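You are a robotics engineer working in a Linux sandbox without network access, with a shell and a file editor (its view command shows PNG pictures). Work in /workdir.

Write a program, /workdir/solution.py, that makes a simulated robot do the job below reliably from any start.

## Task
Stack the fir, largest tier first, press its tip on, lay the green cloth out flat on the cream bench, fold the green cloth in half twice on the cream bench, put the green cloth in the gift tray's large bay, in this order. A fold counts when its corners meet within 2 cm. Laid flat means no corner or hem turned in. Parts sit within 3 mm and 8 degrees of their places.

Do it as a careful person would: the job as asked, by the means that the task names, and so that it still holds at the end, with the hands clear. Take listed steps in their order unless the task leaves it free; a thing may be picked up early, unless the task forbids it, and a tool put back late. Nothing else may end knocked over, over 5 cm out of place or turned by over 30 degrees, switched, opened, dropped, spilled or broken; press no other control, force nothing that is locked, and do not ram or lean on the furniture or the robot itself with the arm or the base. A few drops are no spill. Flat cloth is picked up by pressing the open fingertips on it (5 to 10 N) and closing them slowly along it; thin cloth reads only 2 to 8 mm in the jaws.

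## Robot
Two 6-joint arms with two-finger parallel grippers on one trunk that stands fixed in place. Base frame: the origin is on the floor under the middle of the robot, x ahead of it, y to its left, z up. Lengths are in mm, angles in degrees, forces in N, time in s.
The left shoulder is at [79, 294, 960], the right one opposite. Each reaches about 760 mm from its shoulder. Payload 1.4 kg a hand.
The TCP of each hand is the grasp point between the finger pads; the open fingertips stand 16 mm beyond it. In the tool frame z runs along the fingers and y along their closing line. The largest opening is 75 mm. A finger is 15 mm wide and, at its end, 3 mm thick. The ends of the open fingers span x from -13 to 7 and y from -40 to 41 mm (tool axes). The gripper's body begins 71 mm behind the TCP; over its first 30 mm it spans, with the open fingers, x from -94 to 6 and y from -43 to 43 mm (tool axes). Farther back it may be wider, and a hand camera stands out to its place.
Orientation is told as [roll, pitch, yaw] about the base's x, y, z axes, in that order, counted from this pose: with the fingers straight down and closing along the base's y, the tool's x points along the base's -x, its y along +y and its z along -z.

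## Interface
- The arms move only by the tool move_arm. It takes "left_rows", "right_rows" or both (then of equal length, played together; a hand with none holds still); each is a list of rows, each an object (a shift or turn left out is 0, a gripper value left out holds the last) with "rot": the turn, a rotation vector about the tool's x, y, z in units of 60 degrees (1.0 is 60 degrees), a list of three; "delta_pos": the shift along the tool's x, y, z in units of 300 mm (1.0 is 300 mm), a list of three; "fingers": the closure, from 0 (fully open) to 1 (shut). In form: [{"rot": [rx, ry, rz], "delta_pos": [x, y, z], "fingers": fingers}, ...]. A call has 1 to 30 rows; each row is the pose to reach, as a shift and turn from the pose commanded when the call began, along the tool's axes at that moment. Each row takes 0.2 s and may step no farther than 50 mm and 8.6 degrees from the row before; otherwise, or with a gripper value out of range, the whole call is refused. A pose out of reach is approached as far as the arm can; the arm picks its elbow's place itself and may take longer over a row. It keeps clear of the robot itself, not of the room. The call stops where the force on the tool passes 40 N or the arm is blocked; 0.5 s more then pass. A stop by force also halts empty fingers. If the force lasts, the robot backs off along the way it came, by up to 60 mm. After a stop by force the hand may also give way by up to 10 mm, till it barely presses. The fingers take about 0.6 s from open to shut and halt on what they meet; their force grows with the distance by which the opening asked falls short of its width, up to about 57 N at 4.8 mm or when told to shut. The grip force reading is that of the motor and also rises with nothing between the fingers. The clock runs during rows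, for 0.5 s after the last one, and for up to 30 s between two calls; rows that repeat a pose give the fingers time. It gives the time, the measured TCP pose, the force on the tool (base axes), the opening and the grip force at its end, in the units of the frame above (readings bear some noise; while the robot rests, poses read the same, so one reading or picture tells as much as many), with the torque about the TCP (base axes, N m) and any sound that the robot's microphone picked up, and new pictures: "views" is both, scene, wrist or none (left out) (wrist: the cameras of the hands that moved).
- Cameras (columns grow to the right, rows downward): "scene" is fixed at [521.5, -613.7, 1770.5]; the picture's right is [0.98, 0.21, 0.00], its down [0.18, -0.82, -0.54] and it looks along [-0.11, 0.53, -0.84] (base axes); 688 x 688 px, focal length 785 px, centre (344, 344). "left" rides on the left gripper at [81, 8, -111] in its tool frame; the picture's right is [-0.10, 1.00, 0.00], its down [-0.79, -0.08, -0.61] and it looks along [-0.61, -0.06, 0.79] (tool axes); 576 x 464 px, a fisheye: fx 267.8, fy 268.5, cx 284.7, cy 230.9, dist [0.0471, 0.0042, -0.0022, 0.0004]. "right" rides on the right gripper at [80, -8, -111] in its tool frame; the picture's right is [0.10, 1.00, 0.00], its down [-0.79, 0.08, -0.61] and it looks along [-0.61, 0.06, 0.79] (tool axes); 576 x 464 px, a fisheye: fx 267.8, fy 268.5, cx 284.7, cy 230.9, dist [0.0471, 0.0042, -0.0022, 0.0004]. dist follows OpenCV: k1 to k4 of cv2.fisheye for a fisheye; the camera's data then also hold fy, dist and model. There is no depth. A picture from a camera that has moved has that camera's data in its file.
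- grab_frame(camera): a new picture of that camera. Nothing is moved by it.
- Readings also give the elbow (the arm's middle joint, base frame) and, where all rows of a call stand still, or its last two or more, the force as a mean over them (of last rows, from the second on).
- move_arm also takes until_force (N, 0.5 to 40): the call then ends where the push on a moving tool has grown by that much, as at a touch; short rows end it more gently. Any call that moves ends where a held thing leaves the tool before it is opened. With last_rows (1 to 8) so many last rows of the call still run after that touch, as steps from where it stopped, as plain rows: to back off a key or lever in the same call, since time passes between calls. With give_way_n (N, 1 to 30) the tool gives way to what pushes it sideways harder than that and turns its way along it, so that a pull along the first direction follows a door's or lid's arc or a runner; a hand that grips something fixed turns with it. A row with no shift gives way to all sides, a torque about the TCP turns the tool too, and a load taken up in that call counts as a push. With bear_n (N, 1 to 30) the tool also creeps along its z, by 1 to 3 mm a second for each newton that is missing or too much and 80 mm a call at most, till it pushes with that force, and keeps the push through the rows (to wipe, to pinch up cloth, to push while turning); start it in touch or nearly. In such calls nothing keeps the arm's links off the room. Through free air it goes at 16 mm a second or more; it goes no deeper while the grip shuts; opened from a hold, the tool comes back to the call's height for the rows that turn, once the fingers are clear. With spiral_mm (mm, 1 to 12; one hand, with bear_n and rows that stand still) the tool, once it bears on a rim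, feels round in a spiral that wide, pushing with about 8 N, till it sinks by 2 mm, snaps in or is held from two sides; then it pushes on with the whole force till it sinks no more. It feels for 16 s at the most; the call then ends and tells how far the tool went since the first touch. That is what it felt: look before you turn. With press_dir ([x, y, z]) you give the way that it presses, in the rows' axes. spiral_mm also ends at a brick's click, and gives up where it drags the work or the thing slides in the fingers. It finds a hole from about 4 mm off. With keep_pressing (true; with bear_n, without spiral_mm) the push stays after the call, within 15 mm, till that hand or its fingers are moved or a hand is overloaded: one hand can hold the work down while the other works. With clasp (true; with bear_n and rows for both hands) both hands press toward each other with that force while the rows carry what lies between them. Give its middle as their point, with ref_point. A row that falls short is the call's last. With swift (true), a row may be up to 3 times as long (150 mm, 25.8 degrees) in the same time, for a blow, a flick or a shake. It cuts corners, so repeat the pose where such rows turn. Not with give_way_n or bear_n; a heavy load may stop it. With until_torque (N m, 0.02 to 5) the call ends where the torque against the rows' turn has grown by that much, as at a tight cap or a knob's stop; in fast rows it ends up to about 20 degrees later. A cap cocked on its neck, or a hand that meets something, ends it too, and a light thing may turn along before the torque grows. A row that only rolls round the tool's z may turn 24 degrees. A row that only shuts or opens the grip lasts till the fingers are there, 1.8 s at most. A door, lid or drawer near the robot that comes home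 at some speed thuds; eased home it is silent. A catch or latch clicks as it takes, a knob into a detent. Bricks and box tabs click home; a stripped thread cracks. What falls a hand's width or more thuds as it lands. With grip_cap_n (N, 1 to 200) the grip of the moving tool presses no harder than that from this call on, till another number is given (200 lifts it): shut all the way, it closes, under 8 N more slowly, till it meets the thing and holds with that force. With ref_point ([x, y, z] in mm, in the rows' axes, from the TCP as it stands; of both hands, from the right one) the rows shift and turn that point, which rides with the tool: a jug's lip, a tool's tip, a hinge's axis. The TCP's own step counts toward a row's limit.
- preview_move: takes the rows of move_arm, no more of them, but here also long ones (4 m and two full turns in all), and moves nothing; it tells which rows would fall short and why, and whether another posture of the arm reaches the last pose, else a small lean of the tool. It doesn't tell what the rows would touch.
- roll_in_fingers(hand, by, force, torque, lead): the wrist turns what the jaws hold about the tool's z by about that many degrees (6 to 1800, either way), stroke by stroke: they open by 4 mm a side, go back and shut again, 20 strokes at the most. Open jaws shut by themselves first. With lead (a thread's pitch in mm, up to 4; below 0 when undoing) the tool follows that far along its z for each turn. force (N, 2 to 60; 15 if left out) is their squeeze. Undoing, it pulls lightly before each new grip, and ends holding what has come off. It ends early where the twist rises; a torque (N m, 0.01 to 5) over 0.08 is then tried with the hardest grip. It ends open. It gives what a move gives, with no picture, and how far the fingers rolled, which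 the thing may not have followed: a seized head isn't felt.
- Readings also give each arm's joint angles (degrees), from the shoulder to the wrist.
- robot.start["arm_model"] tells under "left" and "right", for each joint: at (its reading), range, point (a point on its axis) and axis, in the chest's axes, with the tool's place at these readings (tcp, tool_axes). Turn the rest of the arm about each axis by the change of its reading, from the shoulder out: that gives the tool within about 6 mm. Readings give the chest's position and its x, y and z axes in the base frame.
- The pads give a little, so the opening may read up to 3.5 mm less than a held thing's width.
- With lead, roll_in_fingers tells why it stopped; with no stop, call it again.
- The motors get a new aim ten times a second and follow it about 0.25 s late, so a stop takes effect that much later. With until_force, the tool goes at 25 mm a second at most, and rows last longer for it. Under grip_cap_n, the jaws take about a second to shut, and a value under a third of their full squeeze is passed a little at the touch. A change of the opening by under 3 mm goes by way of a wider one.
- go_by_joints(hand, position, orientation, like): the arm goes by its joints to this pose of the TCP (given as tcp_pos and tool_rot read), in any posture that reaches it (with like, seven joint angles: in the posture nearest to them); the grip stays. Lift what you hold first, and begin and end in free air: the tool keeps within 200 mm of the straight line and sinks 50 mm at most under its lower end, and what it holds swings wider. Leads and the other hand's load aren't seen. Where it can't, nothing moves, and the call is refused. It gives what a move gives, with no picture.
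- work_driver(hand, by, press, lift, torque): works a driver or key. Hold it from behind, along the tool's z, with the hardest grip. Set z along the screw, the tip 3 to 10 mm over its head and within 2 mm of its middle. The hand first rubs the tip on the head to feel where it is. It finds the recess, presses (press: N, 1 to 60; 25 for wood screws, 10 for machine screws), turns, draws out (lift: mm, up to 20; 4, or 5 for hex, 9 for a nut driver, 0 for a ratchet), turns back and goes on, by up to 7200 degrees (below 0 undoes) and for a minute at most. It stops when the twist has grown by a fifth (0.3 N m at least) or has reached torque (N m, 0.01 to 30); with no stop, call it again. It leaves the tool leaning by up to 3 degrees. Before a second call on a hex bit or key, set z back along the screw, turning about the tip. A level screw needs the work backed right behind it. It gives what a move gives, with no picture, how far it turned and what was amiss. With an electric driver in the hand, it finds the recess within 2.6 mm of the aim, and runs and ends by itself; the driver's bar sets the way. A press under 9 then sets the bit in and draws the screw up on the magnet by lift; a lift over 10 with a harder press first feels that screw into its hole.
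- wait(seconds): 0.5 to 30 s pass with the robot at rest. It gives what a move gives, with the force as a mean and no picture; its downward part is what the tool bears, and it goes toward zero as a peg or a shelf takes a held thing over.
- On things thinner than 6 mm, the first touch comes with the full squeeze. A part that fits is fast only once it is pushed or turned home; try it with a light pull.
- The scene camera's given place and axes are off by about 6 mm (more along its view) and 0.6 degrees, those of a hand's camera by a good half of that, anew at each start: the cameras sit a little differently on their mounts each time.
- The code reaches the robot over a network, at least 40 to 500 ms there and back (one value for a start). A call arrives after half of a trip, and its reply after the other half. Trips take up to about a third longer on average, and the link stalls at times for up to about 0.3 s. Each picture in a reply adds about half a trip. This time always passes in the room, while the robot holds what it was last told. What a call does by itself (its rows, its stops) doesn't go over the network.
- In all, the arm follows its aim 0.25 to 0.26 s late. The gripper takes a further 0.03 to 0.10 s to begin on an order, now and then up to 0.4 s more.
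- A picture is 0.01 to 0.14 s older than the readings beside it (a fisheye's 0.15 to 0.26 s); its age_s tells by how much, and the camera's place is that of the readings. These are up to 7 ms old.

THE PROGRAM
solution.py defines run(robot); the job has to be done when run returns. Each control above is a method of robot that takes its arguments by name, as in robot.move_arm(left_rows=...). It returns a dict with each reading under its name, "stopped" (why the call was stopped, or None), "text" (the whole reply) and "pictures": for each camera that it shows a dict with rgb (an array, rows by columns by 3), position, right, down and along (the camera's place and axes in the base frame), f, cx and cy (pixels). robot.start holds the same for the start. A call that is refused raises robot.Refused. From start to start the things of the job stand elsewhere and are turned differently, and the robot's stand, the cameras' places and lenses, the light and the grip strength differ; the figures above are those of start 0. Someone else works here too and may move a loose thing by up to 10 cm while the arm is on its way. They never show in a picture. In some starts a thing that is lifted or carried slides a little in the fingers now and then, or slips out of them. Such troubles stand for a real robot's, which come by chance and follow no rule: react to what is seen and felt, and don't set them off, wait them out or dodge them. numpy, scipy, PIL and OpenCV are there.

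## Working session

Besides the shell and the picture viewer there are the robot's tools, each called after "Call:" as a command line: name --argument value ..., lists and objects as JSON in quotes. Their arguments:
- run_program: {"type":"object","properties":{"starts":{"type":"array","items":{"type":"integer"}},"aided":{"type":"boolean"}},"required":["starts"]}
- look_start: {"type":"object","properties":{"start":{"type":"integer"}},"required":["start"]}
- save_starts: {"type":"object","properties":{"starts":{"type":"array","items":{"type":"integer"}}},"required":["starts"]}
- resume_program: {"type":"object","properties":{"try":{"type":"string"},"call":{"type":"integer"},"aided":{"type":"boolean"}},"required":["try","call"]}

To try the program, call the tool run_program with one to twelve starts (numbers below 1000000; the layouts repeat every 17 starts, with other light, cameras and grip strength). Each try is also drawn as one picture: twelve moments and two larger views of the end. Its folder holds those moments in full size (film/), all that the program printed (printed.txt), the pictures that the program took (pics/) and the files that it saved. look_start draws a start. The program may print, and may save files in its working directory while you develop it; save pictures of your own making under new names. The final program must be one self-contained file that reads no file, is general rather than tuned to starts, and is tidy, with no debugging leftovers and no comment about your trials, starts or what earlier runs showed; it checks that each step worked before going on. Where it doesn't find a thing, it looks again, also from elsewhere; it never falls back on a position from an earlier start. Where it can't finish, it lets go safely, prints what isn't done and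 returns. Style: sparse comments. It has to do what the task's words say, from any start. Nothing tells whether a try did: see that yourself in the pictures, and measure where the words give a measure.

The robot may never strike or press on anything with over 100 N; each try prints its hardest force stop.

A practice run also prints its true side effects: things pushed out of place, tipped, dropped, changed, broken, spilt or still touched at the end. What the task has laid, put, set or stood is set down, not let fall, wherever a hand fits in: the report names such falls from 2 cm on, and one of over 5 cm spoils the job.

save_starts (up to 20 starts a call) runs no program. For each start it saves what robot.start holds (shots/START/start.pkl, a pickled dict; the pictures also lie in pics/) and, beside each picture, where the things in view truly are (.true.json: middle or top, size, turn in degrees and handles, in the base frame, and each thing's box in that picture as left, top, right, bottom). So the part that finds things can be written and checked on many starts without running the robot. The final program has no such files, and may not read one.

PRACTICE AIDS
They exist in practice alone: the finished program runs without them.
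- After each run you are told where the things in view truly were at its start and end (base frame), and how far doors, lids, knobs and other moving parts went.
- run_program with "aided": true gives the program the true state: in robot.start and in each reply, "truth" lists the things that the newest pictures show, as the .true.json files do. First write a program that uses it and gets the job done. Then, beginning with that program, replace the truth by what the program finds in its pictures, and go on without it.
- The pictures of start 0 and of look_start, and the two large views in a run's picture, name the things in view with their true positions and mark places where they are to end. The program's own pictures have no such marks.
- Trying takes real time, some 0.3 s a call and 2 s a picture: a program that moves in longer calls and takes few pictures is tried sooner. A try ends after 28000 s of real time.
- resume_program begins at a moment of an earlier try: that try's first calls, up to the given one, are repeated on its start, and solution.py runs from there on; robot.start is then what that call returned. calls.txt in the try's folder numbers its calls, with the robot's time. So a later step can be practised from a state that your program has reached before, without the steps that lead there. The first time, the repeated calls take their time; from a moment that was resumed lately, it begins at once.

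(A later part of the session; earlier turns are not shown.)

```bash
cd /workdir && cat src/c_arm.py src/d_cell.py
```

```text
# -------------------------------------------------------------------- arms

SHOULDER = {'left': np.array([60.0, 300.0, 960.0]), 'right': np.array([60.0, -300.0, 960.0])}
UPPER_ARM, FOREARM, ELBOW_KINK, WRIST_LINK = 264.0, 252.2, 13.76, 74.0
JOINT_RANGE = np.array([[-140, 140], [-60, 112], [27, 165], [-85, 85], [8, 172], [-114, 114]], float)
TCP = np.array([0.0, 0.0, -16.0])
WRIST = np.array([-44.0, 0.0, -182.4])
STIFFNESS = np.array([400.0, 400.0, 400.0, 20.0, 15.0, 10.0]) * 1000  # N mm a radian
PLATFORM = (np.array([-20.0, 0.0, 0.0]), np.array([360.0, 860.0]), 793.0, 853.0)


def solve_arm(side, p, R):
    """Joint angles for a pose; out of reach shows as an elbow below its range."""
    w = p + R @ WRIST - SHOULDER[side]
    M = turn([0, 0, -bearing(w)]) @ R
    pitch = bearing([M[2, 2], M[0, 2]]) % 360
    span = np.array([w[2], norm(w[:2]) - 20]) - WRIST_LINK * heading(pitch)
    c = (span @ span - UPPER_ARM ** 2 - FOREARM ** 2) / (2 * UPPER_ARM * FOREARM)
    bend = np.degrees(np.arccos(np.clip(c, -1, 1)))
    lift = bearing(span) - bearing([UPPER_ARM, 0] + FOREARM * heading(bend))
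    N = turn([0, 180 - pitch, 0]) @ M @ DOWN
    return np.array([bearing(w), lift, bend + ELBOW_KINK - 100 * max(c - 1, 0),
                     pitch - lift - bend - ELBOW_KINK, 90 + bearing([N[2, 2], N[1, 2]]), bearing(N[0])])


def pose_arm(side, q):
    """A point on each joint's axis, the axes, and the hand's pose."""
    plane = turn([0, 0, q[0]])
    shoulder = SHOULDER[side] + 20 * plane[:, 0]
    elbow = shoulder + plane @ turn([0, q[1], 0]) @ UP * UPPER_ARM
    wrist = elbow + plane @ turn([0, q[1] + q[2] - ELBOW_KINK, 0]) @ UP * FOREARM
    link = plane @ turn([0, q[1] + q[2] + q[3] - 180, 0])
    centre = wrist - WRIST_LINK * link[:, 2]
    R = link @ turn([90 - q[4], 0, 0]) @ turn([0, 0, -q[5]]) @ DOWN
    points = np.array([SHOULDER[side], shoulder, elbow, wrist, centre, centre])
    axes = np.array([UP, plane[:, 1], plane[:, 1], plane[:, 1], link[:, 0], R[:, 2]])
    return points, axes, (centre - R @ WRIST, R)


def slack(side, p, R):
    q = solve_arm(side, p, R)
    return min((q - JOINT_RANGE[:, 0]).min(), (JOINT_RANGE[:, 1] - q).min())


def lowest_corner(R):
    """From a hand's point to the corner on which its leaning fingertips touch down."""
    return R[:, 0] * (-13 if R[2, 0] > 0 else 6)


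def hand_balls(p, R, gap):
    """The gripper and its camera as spheres (x, y, z, radius)."""
    finger = np.array([[3, 2, -2, 2], [-3, 2, -2, 2], [3, 3, -15, 3], [-13, 3, -16, 3], [3, 5, -30, 5],
                       [-25, 4, -33, 4], [0, 9, -52, 9], [-40, 4, -46, 4], [-60, 4, -55, 4],
                       [-76, 4, -60, 4], [-90, 4, -64, 4], [-3, 14, -80, 14], [-30, 14, -80, 14]], float)
    finger[:, 1] += gap / 2
    body = [[x, y, -102, 20] for x in (-12, -44, -76) for y in (-25, 25)]
    body += [[-44, 0, -135, 38], [-44, 0, -182, 36], [25, 0, -140, 10], [55, 0, -135, 12], [88, 0, -135, 22]]
    balls = np.vstack([finger, finger * [1, -1, 1, 1], body])
    return np.column_stack([p + balls[:, :3] @ R.T, balls[:, 3]])


def link_balls(side, p, R):
    """The arm as spheres: first its mount and upper arm (eight), then forearm and wrist."""
    (mount, shoulder, elbow, wrist, centre, _), axes, _ = pose_arm(side, solve_arm(side, p, R))
    kink = np.cross(unit(wrist - elbow), axes[2]) * 45
    points = [mount - 70 * UP, *np.linspace(shoulder, elbow, 7), *np.linspace(elbow + kink, wrist, 7),
              centre + 55 * axes[4]]
    return np.column_stack([points, np.full(len(points), 44.0)])


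def arm_balls(side, p, R, gap):
    return np.vstack([hand_balls(p, R, gap), link_balls(side, p, R)])


def ball_gap(a, b):
    return (norm(a[:, None, :3] - b[:, :3]) - a[:, None, 3] - b[:, 3]).min()


def block_gap(balls, block):
    frame, size, low, high = block
    d = np.column_stack([np.abs(local(frame, balls)) - size / 2,
                         np.abs(balls[:, 2] - (low + high) / 2) - (high - low) / 2])
    return (norm(np.maximum(d, 0)) + np.minimum(d.max(1), 0) - balls[:, 3]).min()


def pillar_gap(balls, centre, radius, top):
    d = np.column_stack([norm(balls[:, :2] - centre) - radius, balls[:, 2] - top])
    return (norm(np.maximum(d, 0)) + np.minimum(d.max(1), 0) - balls[:, 3]).min()


def screened(eye, points, balls):
    """Which points the spheres hide from the eye."""
    d, rays = balls[:, :3] - eye, unit(points - eye)
    depth = rays @ d.T
    return ((depth > 0) & ((d * d).sum(1) - depth ** 2 < (balls[:, 3] + 12) ** 2)).any(-1)


class Hand:
    """One arm: its readings, its last aim, and what the pictures told of its true pose."""

    # Spread of six joint zeros, two tilts and three shifts of the mount.
    FIXED = np.square([1.5, 1.5, 1.5, 2.5, 2.5, 4.5, 1.0, 1.3, 10, 10, 6])
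    POSTURAL = np.square([0.3, 0.4, 0.4, 0.7, 0.7, 0.5, 0, 0, 1.5, 1.5, 1.5])
    PLAY = np.square([0.04, 0.04, 0.04, 0.15, 0.15, 0.15, 0, 0, 0.2, 0.2, 0.2])
    POSTURE_SCALE = np.array([25, 25, 30, 35, 25, 60])

    def __init__(self, side, reply):
        self.side = side
        self.read(reply)
        self.aim = self.reading
        self.gap = self.width
        self.fixes, self.fix_weights = [], None
        self.mount_errors = []
        self.load = 0.0

    def read(self, reply):
        R = Rotation.from_euler('xyz', reply[self.side + '_tool_rot'], degrees=True).as_matrix() @ DOWN
        self.reading = np.array(reply[self.side + '_tcp_pos']) - R @ TCP, R
        self.width = reply[self.side + '_grip_width']
        self.force = np.array(reply.get(self.side + '_mean force', reply[self.side + '_wrist_force']))

    def posture(self, p, R):
        """The joint angles, and how each source of error moves the hand."""
        q = solve_arm(self.side, p, R)
        points, axes, _ = pose_arm(self.side, q)
        points, axes = np.vstack([points, points[0], points[0]]), np.vstack([axes, np.eye(3)[:2]])
        return q, np.vstack([np.hstack([np.radians(np.cross(axes, p - points)), axes]), np.eye(6)[:3]]).T

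    def kernel(self, a, b):
        near = np.exp(-0.5 * norm((a[0] - b[0]) / self.POSTURE_SCALE) ** 2)
        return (a[1] * (self.FIXED + near * self.POSTURAL)) @ b[1].T

    def error(self, p, R):
        """Mean and covariance of the twist from a read pose to the true one (a Gaussian process)."""
        here = self.posture(p, R)
        cov = self.kernel(here, here) + (here[1] * self.PLAY) @ here[1].T
        if not self.fixes:
            return np.zeros(6), cov
        cross = np.hstack([self.kernel(here, fix) for fix in self.fixes])
        gain = cross @ self.fix_weights
        return gain @ np.concatenate([fix[2] for fix in self.fixes]), cov - gain @ cross.T

    def learn(self, twist, cov):
        q, J = self.posture(*self.reading)
        self.fixes = self.fixes[-59:] + [(q, J, twist, cov + (J * self.PLAY) @ J.T)]
        K = np.block([[self.kernel(a, b) + (a[3] if a is b else 0) for b in self.fixes] for a in self.fixes])
        self.fix_weights = np.linalg.inv(K)

    def truly(self, p, R):
        twist = self.error(p, R)[0]
        return p + twist[:3], turn(twist[3:]) @ R

    def as_read(self, p, R):
        read = p, R
        for _ in range(3):
            twist = self.error(*read)[0]
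            read = p - twist[:3], turn(-twist[3:]) @ R
        return read

    def pushing(self, p, R, force):
        """The pose to aim at so that the soft joints press down with a force at this one."""
        J = self.posture(*self.as_read(p, R))[1][:, :6]
        twist = J @ np.degrees(np.degrees(-force * J[2]) / STIFFNESS)
        return p + twist[:3], turn(twist[3:]) @ R

    def reaches(self, p, R):
        return slack(self.side, *self.as_read(p, R)) > 0

    @property
    def pose(self):
        return self.truly(*self.reading)

    @property
    def balls(self):
        return arm_balls(self.side, *self.pose, self.width)

    def eye(self, picture):
        """The hand's picture, its camera placed as the fingertips in it show."""
        view, (p, R) = View(picture), self.reading
        if self.width > 74:
            tips = np.array([[5.2, -40, 0], [5.2, 40, 0]]) @ R.T + p
            seen = [find_fingertip(view, pixel) for pixel in view.project(tips)]
            self.mount_errors += [(tip - view.t - view.rays(pixel) * norm(tip - view.t)) @ R
                                  for tip, pixel in zip(tips, seen) if pixel is not None]
        if self.mount_errors:
            view.t = view.t + R @ np.median(self.mount_errors, 0)
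        half = self.width / 2
        shape = np.array([[10, half + 7, 3], [14, half + 24, -62], [14, 52, -90], [5, 45, -130], [0, 35, -190]])
        mask = np.zeros(view.blind.shape, np.uint8)
        cv2.fillPoly(mask, [np.int32(view.project(np.vstack([shape, shape[::-1] * [1, -1, 1]]) @ R.T + p))], 1)
        view.gripper = mask > 0
        return view


def find_fingertip(view, pixel):
    """The apex of the dark finger near a pixel, if it stands against a plain bright ground."""
    u, v = np.int32(pixel) - 16
    patch = cv2.resize(view.rgb[v:v + 32, u:u + 32].max(2), None, fx=4, fy=4)
    ground = np.percentile(patch[:16], 5)
    _, labels = cv2.connectedComponents(np.uint8(patch < (ground + patch.min()) / 2))
    if ground < 70 or not labels[-1].any():
        return None
    rows, columns = np.nonzero(labels == np.bincount(labels[-1][labels[-1] > 0]).argmax())
    if np.ptp(columns[rows <= rows.min() + 16]) > 44:
        return None
    return np.array([columns[rows <= rows.min() + 4].mean(), rows.min()]) / 4 - 0.375 + [u, v]


# ------------------------------------------------------- moving and looking

class Cell:
    """The robot and what it knows of the bench."""

    def __init__(self, robot):
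        self.robot = robot
        self.left, self.right = Hand('left', robot.start), Hand('right', robot.start)
        self.hands = self.left, self.right
        self.camera = View(robot.start['pictures']['scene'])
        self.bench = self.tray = self.post = None
        self.parts = {}
        self.heard = ''

    def other(self, hand):
        return self.right if hand is self.left else self.left

    def drive(self, tracks, **options):
        """Play rows of (position, rotation, gap), given as read. Tells whether they ran to the end."""
        count = max(len(track) for track in tracks.values())
        views = options.pop('views', None)
        for first in range(0, count, 30):
            rows = {}
            for hand, track in tracks.items():
                p0, R0 = hand.aim
                track = (track + track[-1:] * count)[first:min(first + 30, count)]
                rows[hand.side + '_rows'] = [
                    {'delta_pos': (R0.T @ (p + R @ TCP - p0 - R0 @ TCP) / 300).tolist(),
                     'rot': (turn_of(R0.T @ R) / 60).tolist(),
                     'fingers': float(np.clip(1 - gap / 75, 0, 1))} for p, R, gap in track]
                hand.aim, hand.gap = track[-1][:2], track[-1][2]
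            if views and first + 30 >= count:
                options['views'] = views
            self.reply = self.robot.move_arm(**rows, **options)
            self.heard += self.reply.get('heard', '')
            cut = bool(self.reply['stopped']) or 'out of reach' in self.reply['text']
            for hand in self.hands:
                hand.read(self.reply)
                if hand in tracks and (cut or 'bear_n' in options):
                    hand.aim = hand.reading
            for hand in tracks: trace(self, hand, count, options)  #dev
            if cut:
                return False
        return True

    def follow(self, ways, step=30.0, swing=7.0, rest=0, **options):
        """Move hands together through true poses (position, rotation[, gap]) on straight lines."""
        knots = {}
        for hand, way in ways.items():
            knots[hand] = [(*hand.aim, hand.gap)]
            for p, R, *gap in way:
                knots[hand].append((*hand.as_read(p, R), gap[0] if gap else knots[hand][-1][2]))
        tracks = {hand: [] for hand in ways}
        for legs in zip(*(zip(k, k[1:]) for k in knots.values())):
            rows = max(max(norm(b[0] - a[0]) / step, norm(turn_of(a[1].T @ b[1])) / swing) for a, b in legs)
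            for track, (a, b) in zip(tracks.values(), legs):
                for t in np.linspace(0, 1, max(1, int(np.ceil(rows - 0.1))) + 1)[1:]:
                    track.append((a[0] + t * (b[0] - a[0]), a[1] @ turn(t * turn_of(a[1].T @ b[1])),
                                  a[2] + t * (b[2] - a[2])))
        return self.drive({hand: track + track[-1:] * rest for hand, track in tracks.items()}, **options)

    def glide(self, hand, *pose, **options):
        return self.follow({hand: [pose]}, **options)

    def grip(self, hand, gap, **options):
        return self.drive({hand: [(*hand.aim, gap)] * 2}, **options)

    def clearance(self, hand, p, R, gap, without=None, alone=False):
        """The room that an arm has at a pose, the bench's top aside."""
        links, balls = link_balls(hand.side, p, R), hand_balls(p, R, gap)
        if hand.load:
            balls = np.vstack([balls, [[*at(p[:2] + hand.load * heading(a), p[2]), 2] for a in range(0, 360, 45)]])
        gaps = [block_gap(balls, PLATFORM) - 5, ball_gap(balls, links[:8])]
        balls = np.vstack([balls, links[4:]])
        if not alone:
            gaps.append(ball_gap(balls, arm_balls(self.other(hand).side, *self.other(hand).reading, 75)))
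        if self.bench is not None:
            gaps.append(BENCH_SIZE[0] / 2 - (local(self.bench, balls)[:, 0] + balls[:, 3]).max())
            gaps.append(block_gap(balls, (self.tray, TRAY_SIZE, BENCH_Z, TRAY_RIM_Z)))
        pillars = [(centre, part.radius, BENCH_Z + part.height) for part, centre in self.parts.items()]
        if self.post is not None:
            pillars += [(self.post, *size) for size in FIR_ENVELOPE]
        return min(gaps + [pillar_gap(balls, *pillar) for pillar in pillars if pillar[0] is not without])

    def route(self, hand, p, R, gap):
        """Read poses on a way by the joints, arching as high and wide as it must."""
        start, goal = solve_arm(hand.side, *hand.aim), solve_arm(hand.side, *hand.as_read(p, R))
        t, rng = np.linspace(0, 1, 61)[:, None], np.random.default_rng(0)
        ramp = np.clip(np.minimum(t, 1 - t) * 4, 0, 1)
        rise = np.array([0, -1, 0, 1, 0, 0])
        detours = [(arch * rise, arch * rise) for arch in (0, 6, 12, 20, 30, 42)]
        detours += list(rng.uniform(5, 35, (70, 2, 1)) * rise + rng.normal(0, [12, 5, 18, 8, 15, 20], (70, 2, 6)))
        best = None
        for rank, (first, last) in enumerate(detours):
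            s = np.clip((t - 0.17) / 0.66, 0, 1) if rank else t
            qs = start + s * (goal - start) + ramp * (first + s * (last - first))
            qs[1:-1] = np.clip(qs[1:-1], *(JOINT_RANGE + [-2, 2]).T)
            poses = [pose_arm(hand.side, q)[2] for q in qs]
            room = np.array([min(self.clearance(hand, *pose, max(gap, hand.width)),
                                 (hand_balls(*pose, 75) @ [0, 0, 1, -1]).min() - BENCH_Z - 15) for pose in poses[::2]])
            ends = np.minimum(np.where(t[::2, 0] < 0.5, room[0], room[-1]) - 3, 25)
            lack = min((room - ends - ramp[::2, 0] * (25 - ends)).min(), 0)
            if best is None or lack > best[0] + 1:
                best = lack, poses
            if best[0] >= -1 - 0.05 * rank:
                break
        if best[0] < -2: say('   route lack', round(best[0], 1))  #dev
        return best[1]

    def travel(self, hand, p, R, gap=None, step=42.0, **options):
        """Go through free air to a true pose."""
        gap = hand.gap if gap is None else gap
        poses = [hand.aim] + self.route(hand, p, R, gap)[1:]
        cost = np.cumsum([0] + [max(norm(b[0] - a[0]) / step, norm(turn_of(a[1].T @ b[1])) / 8, 1e-6)
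                                for a, b in zip(poses, poses[1:])])
        track = []
        for mark in np.interp(np.linspace(0, cost[-1], int(cost[-1]) + 2)[1:], cost, np.arange(len(cost))):
            i = min(int(mark), len(poses) - 2)
            (pa, Ra), (pb, Rb), t = poses[i], poses[i + 1], mark - i
            track.append((pa + t * (pb - pa), Ra @ turn(t * turn_of(Ra.T @ Rb)), gap))
        done = self.drive({hand: track + track[-1:]}, **options)
        # At rest in free air, a lasting difference from the reading is an error in the remembered aim.
        (pa, Ra), (pb, Rb) = hand.aim, hand.reading
        hand.aim = pa + 0.2 * np.clip(pb - pa, -3, 3), Ra @ turn(0.2 * np.clip(turn_of(Ra.T @ Rb), -1, 1))
        return done

    def hide_robot(self, view, hands):
        """Mark what the platform and these arms cover in a view."""
        view = view.posed(view.t, view.R)
        shape = view.blind.shape
        rays = view.rays(grid([1.5, 1.5], shape, 4)[..., ::-1])
        hidden = screened(view.t, view.t + rays, np.vstack([hand.balls for hand in hands]))
        frame, size, low, high = PLATFORM
        ends = [(at(frame[:2] + k * (size / 2 + 6), z) - view.t) / (rays + 1e-9) for k, z in ((-1, low), (1, high))]
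        hidden |= np.maximum(np.minimum(*ends).max(-1), 0) < np.maximum(*ends).min(-1)
        view.blind = view.blind | (cv2.resize(np.uint8(hidden), shape[::-1], interpolation=cv2.INTER_NEAREST) > 0)
        return view

    def picture(self, camera):
        """The picture that came with the last move, else a new one."""
        picture = self.reply['pictures'].pop(camera, None)
        return picture or self.robot.grab_frame(camera=camera)['pictures'][camera]

    def glance(self, hand, learn=True):
        """The hand's view, placed by the edges of bench and tray; view.hand is the hand's true pose."""
        view, (p, R) = hand.eye(self.picture(hand.side)), hand.reading
        twist, cov = hand.error(p, R)
        view.blind = self.hide_robot(view.moved(twist, p), [self.other(hand)]).blind
        points, inward = room_edges(self.bench, self.tray, local(self.tray, view.t))
        blind = view.blind | view.gripper | (cv2.dilate(np.uint8(view.green > 0.15), np.ones((7, 7))) > 0)

        def draw(x):
            trial = view.moved(twist + x, p)
            return trial.project(points), trial.normals(points, inward)

        x, info, matched = fit_edges(view.grey, blind, draw, cov, 25, noise=1.5)
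        shown = (~pick(blind, draw(x)[0])).sum()
        say('   glance', hand.side, matched.sum(), '/', shown, 'twist', twist, 'x', x, 'sd', np.sqrt(np.diag(cov))[:3], np.sqrt(np.diag(np.linalg.inv(np.linalg.inv(cov) + info)))[:3])  #dev
        if matched.sum() < max(15, 0.55 * shown):
            x = np.zeros(6)
        elif learn:
            own = np.linalg.inv(info + 1e-4 * np.eye(6))
            hand.learn(twist + x + own @ np.linalg.solve(cov, x), own)
        view = view.moved(twist + x, p)
        view.hand = p + (twist + x)[:3], turn((twist + x)[3:]) @ R
        return view

    def stand_aside(self, hand, points):
        """Take an arm out of the scene camera's view of some points."""
        def hidden(balls):
            return screened(self.camera.t, points, balls).mean()

        outward, here = np.sign(SHOULDER[hand.side][1]), hand.pose[0]
        options = []
        for swing in (-25, 0, 25, 50, 75):
            for radius in (215, 300):
                p = at(SHOULDER[hand.side][:2] + radius * heading(outward * swing), 985.0)
                R = attitude(outward * swing, 8)
                options.append((hidden(arm_balls(hand.side, p, R, 75)) + 2e-5 * norm(p - here) - 2e-4 * min(swing, 0), p, R))
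        least, p, R = min(options, key=lambda option: option[0])
        if hidden(hand.balls) > least:
            self.travel(hand, p, R)

    def make_way(self, hand):
        """Draw an arm back over its own side."""
        outward = np.sign(SHOULDER[hand.side][1])
        p = hand.pose[0]
        if outward * p[1] < 270 or p[2] < 950:
            self.travel(hand, at(SHOULDER[hand.side][:2] + 215 * heading(outward * 25), 985.0), attitude(outward * 25, 8))

    def overlook(self, points):
        """The scene camera's view, with the arms clear of some points."""
        for hand in self.hands:
            self.stand_aside(hand, points)
        self.reply = {'pictures': {}}
        view = View(self.picture('scene')).posed(self.camera.t, self.camera.R)
        return self.hide_robot(view, self.hands)

    def bench_points(self):
        return at(place(self.bench, grid(-BENCH_SIZE / 2 + 20, BENCH_SIZE / 2, 45).reshape(-1, 2)), BENCH_Z)

    def on_bench(self, points, margin=0.0):
        return (np.abs(local(self.bench, points)) < BENCH_SIZE / 2 - margin).all(-1)

    def learn_room(self):
        """Find bench and tray, then let both hands find themselves over them."""
        for far in (800, 500, 650):
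            room = find_room(self.overlook(at(grid([200, -500], [far, 500], 50).reshape(-1, 2), BENCH_Z)))
            if room:
                break
        else:
            raise Failed('the bench and the tray were not found')
        self.camera, self.bench, self.tray = room
        say('room', self.bench, self.tray)  #dev

    def warm_up(self, hand):
        """First fixes of a hand's true pose, from high above."""
        outward = np.sign(SHOULDER[hand.side][1])
        for x, y, z, yaw in ((410, 200, 980, 0), (380, 140, 900, -35), (410, 260, 940, 25), (370, 120, 980, -20)):
            if len(hand.fixes) >= 2:
                return
            self.make_way(self.other(hand))
            self.travel(hand, np.array([x, outward * y, z + 30.0 * (outward < 0)]), attitude(outward * yaw, 14), 75, views='wrist')
            self.glance(hand)
        if not hand.fixes:
            raise Failed(f'the {hand.side} camera does not see the bench')

    def press(self, poses, force):
        """Lower hands onto what lies at their poses and bear on it. Returns the poses that do so."""
        self.follow({hand: [(p + 7 * UP, R)] for hand, (p, R) in poses.items()}, step=14, rest=2)
        free = {hand: 0.6 * hand.force[2] for hand in poses}
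        aims = {hand: (p + (p - hand.pose[0]) * [0.6, 0.6, 0], R) for hand, (p, R) in poses.items()}
        for _ in range(6):
            self.follow({hand: [hand.pushing(*aims[hand], force)] for hand in poses}, step=5, rest=2)
            lack = {hand: 0.4 * (aims[hand][0][2] - hand.pose[0][2]) + 0.35 * (force + free[hand] - hand.force[2])
                    for hand in poses}
            if all(abs(depth) < 0.5 + 0.06 * force for depth in lack.values()):
                break
            aims = {hand: (p - lack[hand] * UP, R) for hand, (p, R) in aims.items()}
        return aims
```

```bash
cd /workdir && cat src/e_fir.py src/f_shape.py src/z_main.py
```

```text
# ----------------------------------------------------------------- the fir

class Part:
    """A turned piece, as rings of (radius, height)."""

    def __init__(self, name, *rings):
        self.name, self.radius, self.height = name, rings[0][0], rings[-1][1]
        circle = heading(np.arange(0, 360, 5))
        self.points = np.vstack([at(radius * circle, z) for radius, z in rings])

    def outline(self, view, base, R=np.eye(3), swell=0.0):
        scale = 1 + swell / self.radius
        pixels = view.project(base + (self.points * [scale, scale, 1]) @ R.T)
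        normals = heading(np.arange(0, 360, 10))
        return pixels[(pixels @ normals.T).argmax(0)], normals


TIERS = [Part(name + ' tier', (radius, 0.0), (radius, 6.7), (radius - 9, 17.0)) for name, radius in
         (('largest', 29.0), ('large', 25.7), ('middle', 22.5), ('small', 19.2), ('smallest', 16.0))]
TIP = Part('tip', (13.0, 0.0), (13.0, 10.0), (1.0, 31.0))
FOOT = Part('foot', (42.0, 0.0), (42.0, 14.0))
POST_RADIUS = 4.0
POST_TOP_Z = TRAY_FLOOR_Z + 128
FIRST_SEAT_Z = TRAY_FLOOR_Z + 35
FIR_ENVELOPE = ((30, FIRST_SEAT_Z + 30), (23, FIRST_SEAT_Z + 62), (16, FIRST_SEAT_Z + 118))


def fit_part(view, part, centre, spread=3.0):
    """Where a part stands on the bench, how much wider it looks than it is, and how well it fits."""
    def draw(x):
        return part.outline(view, at(centre + x[:2], BENCH_Z), swell=x[2])

    x, _, matched = fit_edges(view.red, view.blind, draw, np.diag([spread ** 2, spread ** 2, 4.0]), 12, noise=0.5)
    return centre + x[:2], x[2], matched.mean()


def green_spots(view):
    """Middle and radius of each small round green thing, taken to stand on the bench."""
    spots, green = [], cv2.GaussianBlur(view.green, (0, 0), 1.0)
    # The higher levels part neighbours that touch in the picture; the cloth's squares are too pale for them.
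    for level, core in ((0.06, 0.17), (0.14, 0.35), (0.3, 0.37)):
        for contour in cv2.findContours(np.uint8(green > level), cv2.RETR_EXTERNAL, cv2.CHAIN_APPROX_NONE)[0]:
            if len(contour) < 16 or cv2.contourArea(contour) < 30:
                continue
            points = view.cast(contour[:, 0], BENCH_Z + 4)
            away = unit(points.mean(0) - view.t[:2])
            depth, across = points @ away, points @ perp(away)
            radius = np.ptp(across) / 2
            centre = (depth.min() + radius) * away + (across.min() + radius) * perp(away)
            if not 9 < radius < 38 or np.ptp(depth) > 130 or any(norm(centre - spot) < 15 for spot, _ in spots):
                continue
            fits = [(part, *fit_part(view, part, centre)) for part in TIERS + [TIP] if -9.1 < part.radius - radius < 5]
            part, centre, swell, quality = max(fits, key=lambda fit: fit[3] - 0.1 * abs(fit[2]))
            inside = cv2.fillPoly(np.zeros(green.shape, np.uint8), [contour], 1) > 0
            if quality > 0.6 and np.percentile(green[inside], 85) > core and view.blind[inside].mean() < 0.3:
                spots.append((centre, part.radius + swell + 0.4))
    return spots


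def find_foot(view, tray):
    """The middle of the dark red disc in the tray, or None."""
    cells = place(tray, grid(-TRAY_SIZE / 2, TRAY_SIZE / 2, 2.0))
    redness = np.float32(view.sample(view.green, at(cells, TRAY_FLOOR_Z + FOOT.height)))
    redness = np.float32(redness < np.median(redness) - 0.07)
    disc = np.float32(cv2.getStructuringElement(cv2.MORPH_ELLIPSE, (41, 41)))
    cover = cv2.filter2D(redness, -1, disc / disc.sum(), borderType=cv2.BORDER_CONSTANT)
    if cover.max() < 0.3:
        return None
    centre = cells[np.unravel_index(cover.argmax(), cover.shape)]
    x = fit_edges(view.grey, view.blind, lambda x: FOOT.outline(view, at(centre + x, TRAY_FLOOR_Z)), 9 * np.eye(2), 20)[0]
    return centre + x


def find_post_top(view, guess):
    """The middle of the post's pale end in a hand's view, or None."""
    cells = guess + grid([-16, -16], [16, 16], 0.5)
    plan = np.log(np.maximum(view.sample(view.red, at(cells, POST_TOP_Z)), 0) + 30)
    circle = heading(np.arange(0, 360, 15))
    index = grid([0, 0], plan.shape, 1)[..., None, ::-1]
    drop = pick(plan, index + circle * 2 * (POST_RADIUS - 1.2)) - pick(plan, index + circle * 2 * (POST_RADIUS + 1.2))
    score = np.clip(drop, -0.3, 0.3).mean(-1)
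    centre = cells[np.unravel_index(score.argmax(), score.shape)]

    def draw(x):
        rim = at(centre + x[:2] + (POST_RADIUS + x[2]) * circle, POST_TOP_Z)
        return view.project(rim), view.normals(rim, -circle)

    x, _, matched = fit_edges(view.red, view.blind, draw, np.diag([0.5, 0.5, 0.04]), 15, noise=0.5)
    say('   post top', centre + x[:2], 'from', guess, round(score.max(), 2), matched.mean(), round(x[2], 2))  #dev
    return centre + x[:2] if score.max() > 0.15 and matched.mean() > 0.7 else None


class Fir:
    """Stacks the tiers on the post and presses the tip on."""

    # Leaning back, the gripper's body passes beside the post and the camera looks down it.
    THREADING_LEANS = (-21, -17, -25)
    FETCHING_LEANS = (0, 15, 28, 36, 42, 46, 49)

    def __init__(self, cell):
        self.cell = cell
        self.loose = TIERS + [TIP]

    def build(self):
        cell = self.cell
        self.survey(cell.camera)
        seat = FIRST_SEAT_Z
        for part in TIERS + [TIP]:
            for _ in range(8):
                felt = self.mount(part, seat)
                if felt and self.seen_seated(seat):
                    break
                self.survey()
                if part not in cell.parts and (felt or self.seen_seated(seat)):
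                    break
            else:
                raise Failed(f'the {part.name} is not on the fir')
            self.loose.remove(part)
            seat += part.height
        if 'snap' not in cell.heard:
            raise Failed('the tip did not snap onto the post')

    def survey(self, view=None):
        """Find the foot and the loose parts; a hand looks for what the scene camera misses."""
        cell = self.cell
        view = view or cell.overlook(cell.bench_points())
        cell.parts = {}
        self.note_foot(view)
        self.note_parts(view, self.loose)
        cell.warm_up(cell.right)
        for hand, x, y, lean in ((cell.right, 400, -80, 22), (cell.right, 300, -200, 0), (cell.right, 420, -330, 25),
                                 (cell.left, 380, 60, 15), (cell.left, 380, 280, 15)):
            missing = [part for part in self.loose if part not in cell.parts]
            if not missing and cell.post is not None:
                break
            cell.warm_up(hand)
            cell.make_way(cell.other(hand))
            p = np.array([x, cell.bench[1] + y, 940.0])
            cell.travel(hand, p, attitude(bearing(p - SHOULDER[hand.side]), lean), 75, views='wrist')
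            view = cell.glance(hand)
            self.note_foot(view)
            self.note_parts(view, missing)
        say('survey', cell.post, {p.name: c for p, c in cell.parts.items()})  #dev

    def note_foot(self, view):
        if self.cell.post is None:
            self.cell.post = find_foot(view, self.cell.tray)

    def note_parts(self, view, parts, near=None):
        """Tell some parts in a view by their size. Returns those seen."""
        cell = self.cell
        taken = [centre for part, centre in cell.parts.items() if part not in parts]
        spots = [(centre, radius) for centre, radius in green_spots(view)
                 if cell.on_bench(centre, -10) and (near is None or norm(centre - near) < 130)
                 and all(norm(centre - other) > 25 for other in taken) and not self.behind_post(view, centre)]
        say('   spots', [(np.round(c, 1).tolist(), round(float(r), 1)) for c, r in spots])  #dev
        if not spots:
            return []
        misfit = np.array([[abs(part.radius - radius) / (3 if norm(cell.parts.get(part, 0) - centre) < 15 else 1)
                            for centre, radius in spots] for part in parts])
        seen = {parts[i]: spots[j][0] for i, j in zip(*linear_sum_assignment(np.minimum(misfit, 3) ** 2))
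                if misfit[i, j] < (2.5 if near is None else 1.2)}
        cell.parts = {part: centre for part, centre in cell.parts.items()
                      if all(norm(centre - other) > 15 for other in seen.values())} | seen
        return list(seen)

    def behind_post(self, view, centre):
        if self.cell.post is None:
            return False
        stack = np.array([[*self.cell.post, FIRST_SEAT_Z + 17 * k, 8] for k in range(7 - len(self.loose))])
        return screened(view.t, at(centre, BENCH_Z + 8), stack)

    @staticmethod
    def hold_pose(centre, z, R):
        """The pose at which the fingertips' lowest corner is level with a part's base, on its diameter."""
        return at(centre, z) - lowest_corner(R) * [0.3, 0.3, 1], R

    def best_attitude(self, hand, part, centre, leans, heights, prefer=None):
        """The merit and rotation of the roomiest way to hold a part at some heights over a place."""
        cell, best = self.cell, (-np.inf, None)
        radial = bearing(centre - SHOULDER[hand.side][:2])
        for rank, lean in enumerate(leans):
            for twist in range(-110, 111, 10):
                R = attitude(radial + twist, lean)
                poses = [self.hold_pose(centre, z, R) for z in heights]
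                spare = min(slack(hand.side, *pose) for pose in poses)
                if spare < -8:
                    continue
                room = min(cell.clearance(hand, *pose, self.opening(part), centre, alone=True) for pose in poses)
                merit = min(room, 16) + 0.4 * min(spare, 12) - 1.5 * rank - 0.03 * abs(twist - (prefer or 0))
                if room > 3 and merit > best[0] and all(hand.reaches(*pose) for pose in poses):
                    best = merit, R
        return best

    @staticmethod
    def opening(part):
        return min(75.0, 2 * part.radius + 20)

    def mount(self, part, seat):
        cell, hand = self.cell, self.cell.right
        if part not in cell.parts or cell.post is None:
            return False
        heights = (BENCH_Z, BENCH_Z + 45, BENCH_Z + 80)
        R = self.best_attitude(hand, part, cell.parts[part], self.THREADING_LEANS, heights, 50)[1]
        if R is None:
            if not self.fetch(part):
                return False
            R = self.best_attitude(hand, part, cell.parts[part], self.THREADING_LEANS, heights, 50)[1]
        held = R is not None and self.pick_up(hand, part, R)
        return held and self.thread(hand, part, held, seat)

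    def fetch(self, part):
        """Bring a part that lies awkwardly to a free place where the right hand can take it."""
        cell = self.cell
        heights = (BENCH_Z, BENCH_Z + 45)
        ways = [(*self.best_attitude(hand, part, cell.parts[part], self.FETCHING_LEANS + self.THREADING_LEANS, heights), hand)
                for hand in cell.hands]
        _, R, hand = max(ways, key=lambda way: way[0] + 3 * (way[2] is cell.right))
        if R is None:
            raise Failed(f'the {part.name} is out of reach')
        cell.warm_up(hand)
        spot, there = self.free_place(hand, part, np.degrees(np.arcsin(-R[2, 0])), cell.parts[part])
        say('fetch', part.name, hand.side, spot)  #dev
        return self.pick_up(hand, part, R) and self.put_down(hand, part, spot, there)

    def free_place(self, hand, part, lean, near):
        """A roomy place beside the tray, and the rotation with which the hand sets a part there."""
        cell, heights = self.cell, (BENCH_Z, BENCH_Z + 45)
        others = [centre for other, centre in cell.parts.items() if other is not part]
        places = []
        for spot in place(cell.tray, grid([-100, TRAY_SIZE[1] / 2 + 45], [260, TRAY_SIZE[1] / 2 + 200], 20).reshape(-1, 2)):
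            room = min([norm(spot - centre) for centre in others] + [110])
            if room > 66 and norm(spot - SHOULDER['right'][:2]) < 545:
                places.append((room - 0.1 * norm(spot - near), spot))
        for _, spot in sorted(places, key=lambda entry: -entry[0]):
            R = self.best_attitude(hand, part, spot, [lean], heights)[1]
            if R is not None and self.best_attitude(cell.right, part, spot, self.THREADING_LEANS[:1], heights, 50)[0] > 16:
                return spot, R
        raise Failed(f'there is no free place for the {part.name}')

    def holds(self, hand, part):
        return -5 < hand.width - 2 * part.radius < 2

    def put_down(self, hand, part, spot, R):
        cell = self.cell
        cell.travel(hand, *self.hold_pose(spot, BENCH_Z + 42, R), step=30)
        kept = self.holds(hand, part)
        if kept:
            cell.press({hand: self.hold_pose(spot, BENCH_Z, R)}, 2.0)
            cell.grip(hand, self.opening(part))
            cell.glide(hand, *self.hold_pose(spot, BENCH_Z + 45, R), step=20)
            cell.parts[part] = spot
        hand.load = 0.0
        return kept

    def pick_up(self, hand, part, R):
        """Take a part by its rim. Returns its base and axes in the hand's frame, or None."""
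        cell = self.cell
        cell.make_way(cell.other(hand))
        planned = cell.parts[part]
        say('pick', part.name, hand.side, planned, Rotation.from_matrix(R @ DOWN).as_euler('xyz', degrees=True))  #dev
        cell.travel(hand, *self.hold_pose(planned, BENCH_Z + 45 + max(0, -70 * R[2, 0]), R), 75, views='wrist')
        if part not in self.note_parts(cell.glance(hand), self.loose, planned) or norm(cell.parts[part] - planned) > 12:
            return None
        centre = cell.parts[part]
        if cell.clearance(hand, *self.hold_pose(centre, BENCH_Z, R), self.opening(part), centre) < 0:
            return None
        del cell.parts[part]
        cell.glide(hand, *self.hold_pose(centre, BENCH_Z + 36, R), self.opening(part))
        cell.press({hand: self.hold_pose(centre, BENCH_Z, R)}, 2.0)
        cell.drive({hand: [(*hand.aim, gap) for gap in (2 * part.radius + 3, 0, 0)]})
        p, grasp = hand.pose
        if self.holds(hand, part):
            cell.glide(hand, *self.hold_pose(centre, BENCH_Z + 45, R), step=15)
        if not self.holds(hand, part):
            cell.grip(hand, self.opening(part))
            cell.glide(hand, *self.hold_pose(centre, BENCH_Z + 45, R), step=20)
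            return None
        hand.load = part.radius
        return (at(centre, BENCH_Z) - at(p, self.hold_pose(centre, BENCH_Z, R)[0][2])) @ grasp * [1, 0, 1], grasp.T

    def see_held(self, view, part, held):
        """The held part's base in the hand's frame as the hand's view shows it, or None."""
        (p, R), (base, axes) = view.hand, held

        def draw(x):
            return part.outline(view, p + R @ base + at(x, 0.0), R @ axes, x[2])

        x, _, matched = fit_edges(view.red, view.blind, draw, np.diag([6.0, 6.0, 0.3]), 12, noise=0.5)
        say('   held', base, x, round(matched.mean(), 2))  #dev
        return base + at(x, 0.0) @ R if matched.mean() > 0.5 else None

    def sight(self, hand, part, held, R):
        """Look at the post's end and the held part in one picture. Returns the part's base, or None."""
        cell = self.cell
        for aside in (48, 60, 40):
            spot = cell.post - aside * unit(R[:2, 0])
            cell.travel(hand, at(spot, POST_TOP_Z + 14) - R @ held[0], R, step=30, views='wrist')
            if not self.holds(hand, part):
                return None
            view = cell.glance(hand)
            base, top = self.see_held(view, part, held), find_post_top(view, cell.post)
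            stash(cell, 'sight', view, post=cell.post, top=top, held=held, base=base, part=part.name)  #dev
            if top is None:
                foot = find_foot(view, cell.tray)
                cell.post = cell.post if foot is None else foot
            else:
                cell.post = top
                if base is not None:
                    return base
        return None

    def thread(self, hand, part, held, seat):
        """Slide a held part down the post and let go of it on its seat."""
        cell = self.cell
        lean = np.degrees(np.arcsin(-held[1][0, 2]))
        R = self.best_attitude(hand, part, cell.post, [lean], (seat, POST_TOP_Z + 15), 50)[1]
        if R is None:
            raise Failed('the post is out of reach')
        R = turn(np.degrees(np.cross(R @ held[1][:, 2], UP))) @ R

        def over(z):
            return at(cell.post, z) - R @ base, R

        def height():
            p, now = hand.pose
            return (p + now @ base)[2]

        for attempt in range(5):
            base = self.sight(hand, part, held, R)
            if base is None:
                break
            cell.follow({hand: [over(POST_TOP_Z + 12), over(POST_TOP_Z + 6)]}, step=14, rest=2, views='wrist')
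            cell.glance(hand)
            nudge = 1.5 * heading(120 * attempt) * (attempt > 1)
            for _ in range(5):
                off = cell.post + nudge - (hand.pose[0] + hand.pose[1] @ base)[:2]
                say('   off', off)  #dev
                if norm(off) < 0.6:
                    break
                cell.drive({hand: [(hand.aim[0] + at(0.8 * off, 0.0), hand.aim[1], 0)]})
            drop = height() - POST_TOP_Z + 6
            cell.drive({hand: [(hand.aim[0] - k * drop * UP, hand.aim[1], 0) for k in (0.25, 0.5, 0.75, 1, 1, 1)]})
            if self.press_home(hand, over(seat), height) if part is TIP else self.slide_down(hand, part, over, height, seat):
                cell.glide(hand, *over(height()))
                cell.grip(hand, self.opening(part))
                hand.load = 0.0
                cell.glide(hand, *over(POST_TOP_Z + 35), step=25)
                return True
            cell.glide(hand, *over(POST_TOP_Z + 14), step=10)
        if self.holds(hand, part):
            self.put_down(hand, part, *self.free_place(hand, part, lean, cell.post))
        hand.load = 0.0
        return False

    def slide_down(self, hand, part, over, height, seat):
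        for z in (POST_TOP_Z - 12, seat - 1.5, seat - 6):
            self.cell.glide(hand, *over(z), step=10, rest=2)
            if not self.holds(hand, part) or height() > POST_TOP_Z - 7:
                return False
            if height() < seat + 4:
                break
        return height() < seat + 8

    def press_home(self, hand, pose, height):
        """Push the tip down. Once it is low on the post it is never lifted, as the fir would come along."""
        cell = self.cell
        for force in (5, 10, 15, 20):
            cell.glide(hand, *hand.pushing(*pose, force), step=3, rest=2)
            if 'snap' in cell.heard and force >= 15:
                break
            if 'snap' not in cell.heard and force >= 10 and height() > POST_TOP_Z - 3:
                return False
        return True

    def seen_seated(self, seat):
        """Whether the scene camera sees the post covered just over a seat."""
        cell = self.cell
        across = perp(unit(cell.post - cell.camera.t[:2]))
        points = at(along(cell.post - 6 * across, cell.post + 6 * across, 1), seat + 3)
        view = cell.overlook(points)
        say('   seated', view.sample(view.green, points).min())  #dev
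        return view.sample(view.green, points).min() > 0.06


# ------------------------------------------------------- the cloth's shape

CLOTH_SIZE = np.array([360.0, 290.0])


def find_outline(view, bench, z=BENCH_Z + 1):
    """The largest green patch on the bench as counter-clockwise points 2 mm apart, or None."""
    low = -BENCH_SIZE / 2 - 10
    cells = at(place(bench, grid(low, -low, 1.0)), z)
    green = cv2.GaussianBlur(view.sample(view.green, cells) * ~view.sample(view.blind, cells), (0, 0), 1.0)
    if (green > 0.07).sum() < 8000:
        return None
    mask = np.uint8(green > 0.4 * np.median(green[green > 0.07]))
    mask = cv2.morphologyEx(cv2.morphologyEx(mask, cv2.MORPH_OPEN, np.ones((3, 3))), cv2.MORPH_CLOSE, np.ones((9, 9)))
    contour = max(cv2.findContours(mask, cv2.RETR_EXTERNAL, cv2.CHAIN_APPROX_NONE)[0], key=cv2.contourArea)
    points = gaussian_filter1d(contour[:, 0, ::-1] + low, 1.5, axis=0, mode='wrap')
    length = np.cumsum(norm(points - np.roll(points, 1, 0)))
    points = np.column_stack([np.interp(np.arange(length[0], length[-1], 2), length, c) for c in points.T])
    return place(bench, points) if area(points) > 8000 else None


def area(polygon):
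    return cv2.contourArea(np.float32(polygon))


def centroid(polygon):
    moments = cv2.moments(np.float32(polygon))
    return np.array([moments['m10'], moments['m01']]) / moments['m00']


def depth_in(polygon, point):
    return cv2.pointPolygonTest(np.float32(polygon), tuple(map(float, point)), True)


def outward_normals(outline):
    return -perp(unit(np.roll(outline, -4, 0) - np.roll(outline, 4, 0)))


def fit_sheet(outline, size, expected=None):
    """Corners of the sheet of this size whose hems run along most of the outline; the first side is size[0] long."""
    normals, middle = outward_normals(outline), centroid(outline)
    angles, offsets = np.arange(0, 360, 2), np.arange(-120, 121, 2.0)
    facing = heading(angles) @ normals.T > np.cos(np.radians(17))
    reach = heading(angles) @ (outline - middle).T
    shift = heading(angles[:90]) @ (np.zeros(2) if expected is None else expected.mean(0) - middle)
    bands = []
    for width in size:
        votes = np.array([np.exp(-((r[f, None] - width / 2 - offsets) / 9) ** 2).sum(0) for r, f in zip(reach, facing)])
        votes = np.sqrt(votes[:90] + 10) + np.sqrt(votes[90:, ::-1] + 10)
        votes -= np.abs(offsets - shift[:, None]) * (0.01 if expected is None else 0.12)
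        bands.append((votes.max(1), offsets[votes.argmax(1)]))
    skew = wrap(angles[:90, None] - angles[:90] - 90, 180)
    merit = bands[0][0][:, None] + bands[1][0] - (skew / 12) ** 2
    if expected is not None:
        merit -= 5 * (np.abs(wrap(angles[:90, None] - bearing(expected[1] - expected[0]), 180)) > 45)
    i, j = np.unravel_index(merit.argmax(), merit.shape)
    sign = np.sign(perp(heading(angles[i])) @ heading(angles[j]))
    axes = np.array([heading(angles[i]), sign * heading(angles[j])])
    corners = middle + np.linalg.solve(axes, (box(size) + [bands[0][1][i], sign * bands[1][1][j]]).T).T
    return np.array([hem_crossing(outline, normals, *np.roll(corners, 1 - k, 0)[:3]) for k in range(4)])


def hem_crossing(outline, normals, before, corner, after):
    """Where the two hems would meet, judged from their stretches nearest to the corner."""
    rows, values = [], []
    for end, side in ((before, 1), (after, -1)):
        u = unit(end - corner)
        n = side * perp(u)
        s, d = (outline - corner) @ u, (outline - corner) @ n
        usable = (normals @ n > 0.94) & (np.abs(d) < 20) & (s > 0) & (s < norm(end - corner))
        A, line = np.column_stack([np.ones(len(s)), s / 100]), np.zeros(2)
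        for spread in (15, 8, 5, 4):
            weights = usable * np.exp(-s / 60) / (1 + ((d - A @ line) / spread) ** 4)
            line = np.linalg.solve(A.T @ (A * weights[:, None]) + np.diag([0.01, 0.3]), A.T @ (weights * d))
        rows.append(n - u * line[1] / 100)
        values.append(line[0])
    return corner + np.linalg.solve(rows, values)


def turned_corner(outline, corners, k):
    """How deep a corner is cut off from the outline, and where it lies if it was turned in over that crease."""
    inside = np.float32([p for p in outline if depth_in(corners, p) > -12])
    hull = cv2.approxPolyDP(cv2.convexHull(inside), 4, True)[:, 0]
    edges = np.roll(hull, -1, 0) - hull
    normals = -perp(unit(edges))
    depths = ((corners[k] - hull) * normals).sum(1)
    crease = (depths * np.sqrt(norm(edges))).argmax()
    return -depth_in(outline, corners[k]), corners[k] - max(2 * depths[crease] - 15, depths[crease]) * normals[crease]


def run(robot):
    cell = Cell(robot)
    cell.learn_room()
    Fir(cell).build()
```

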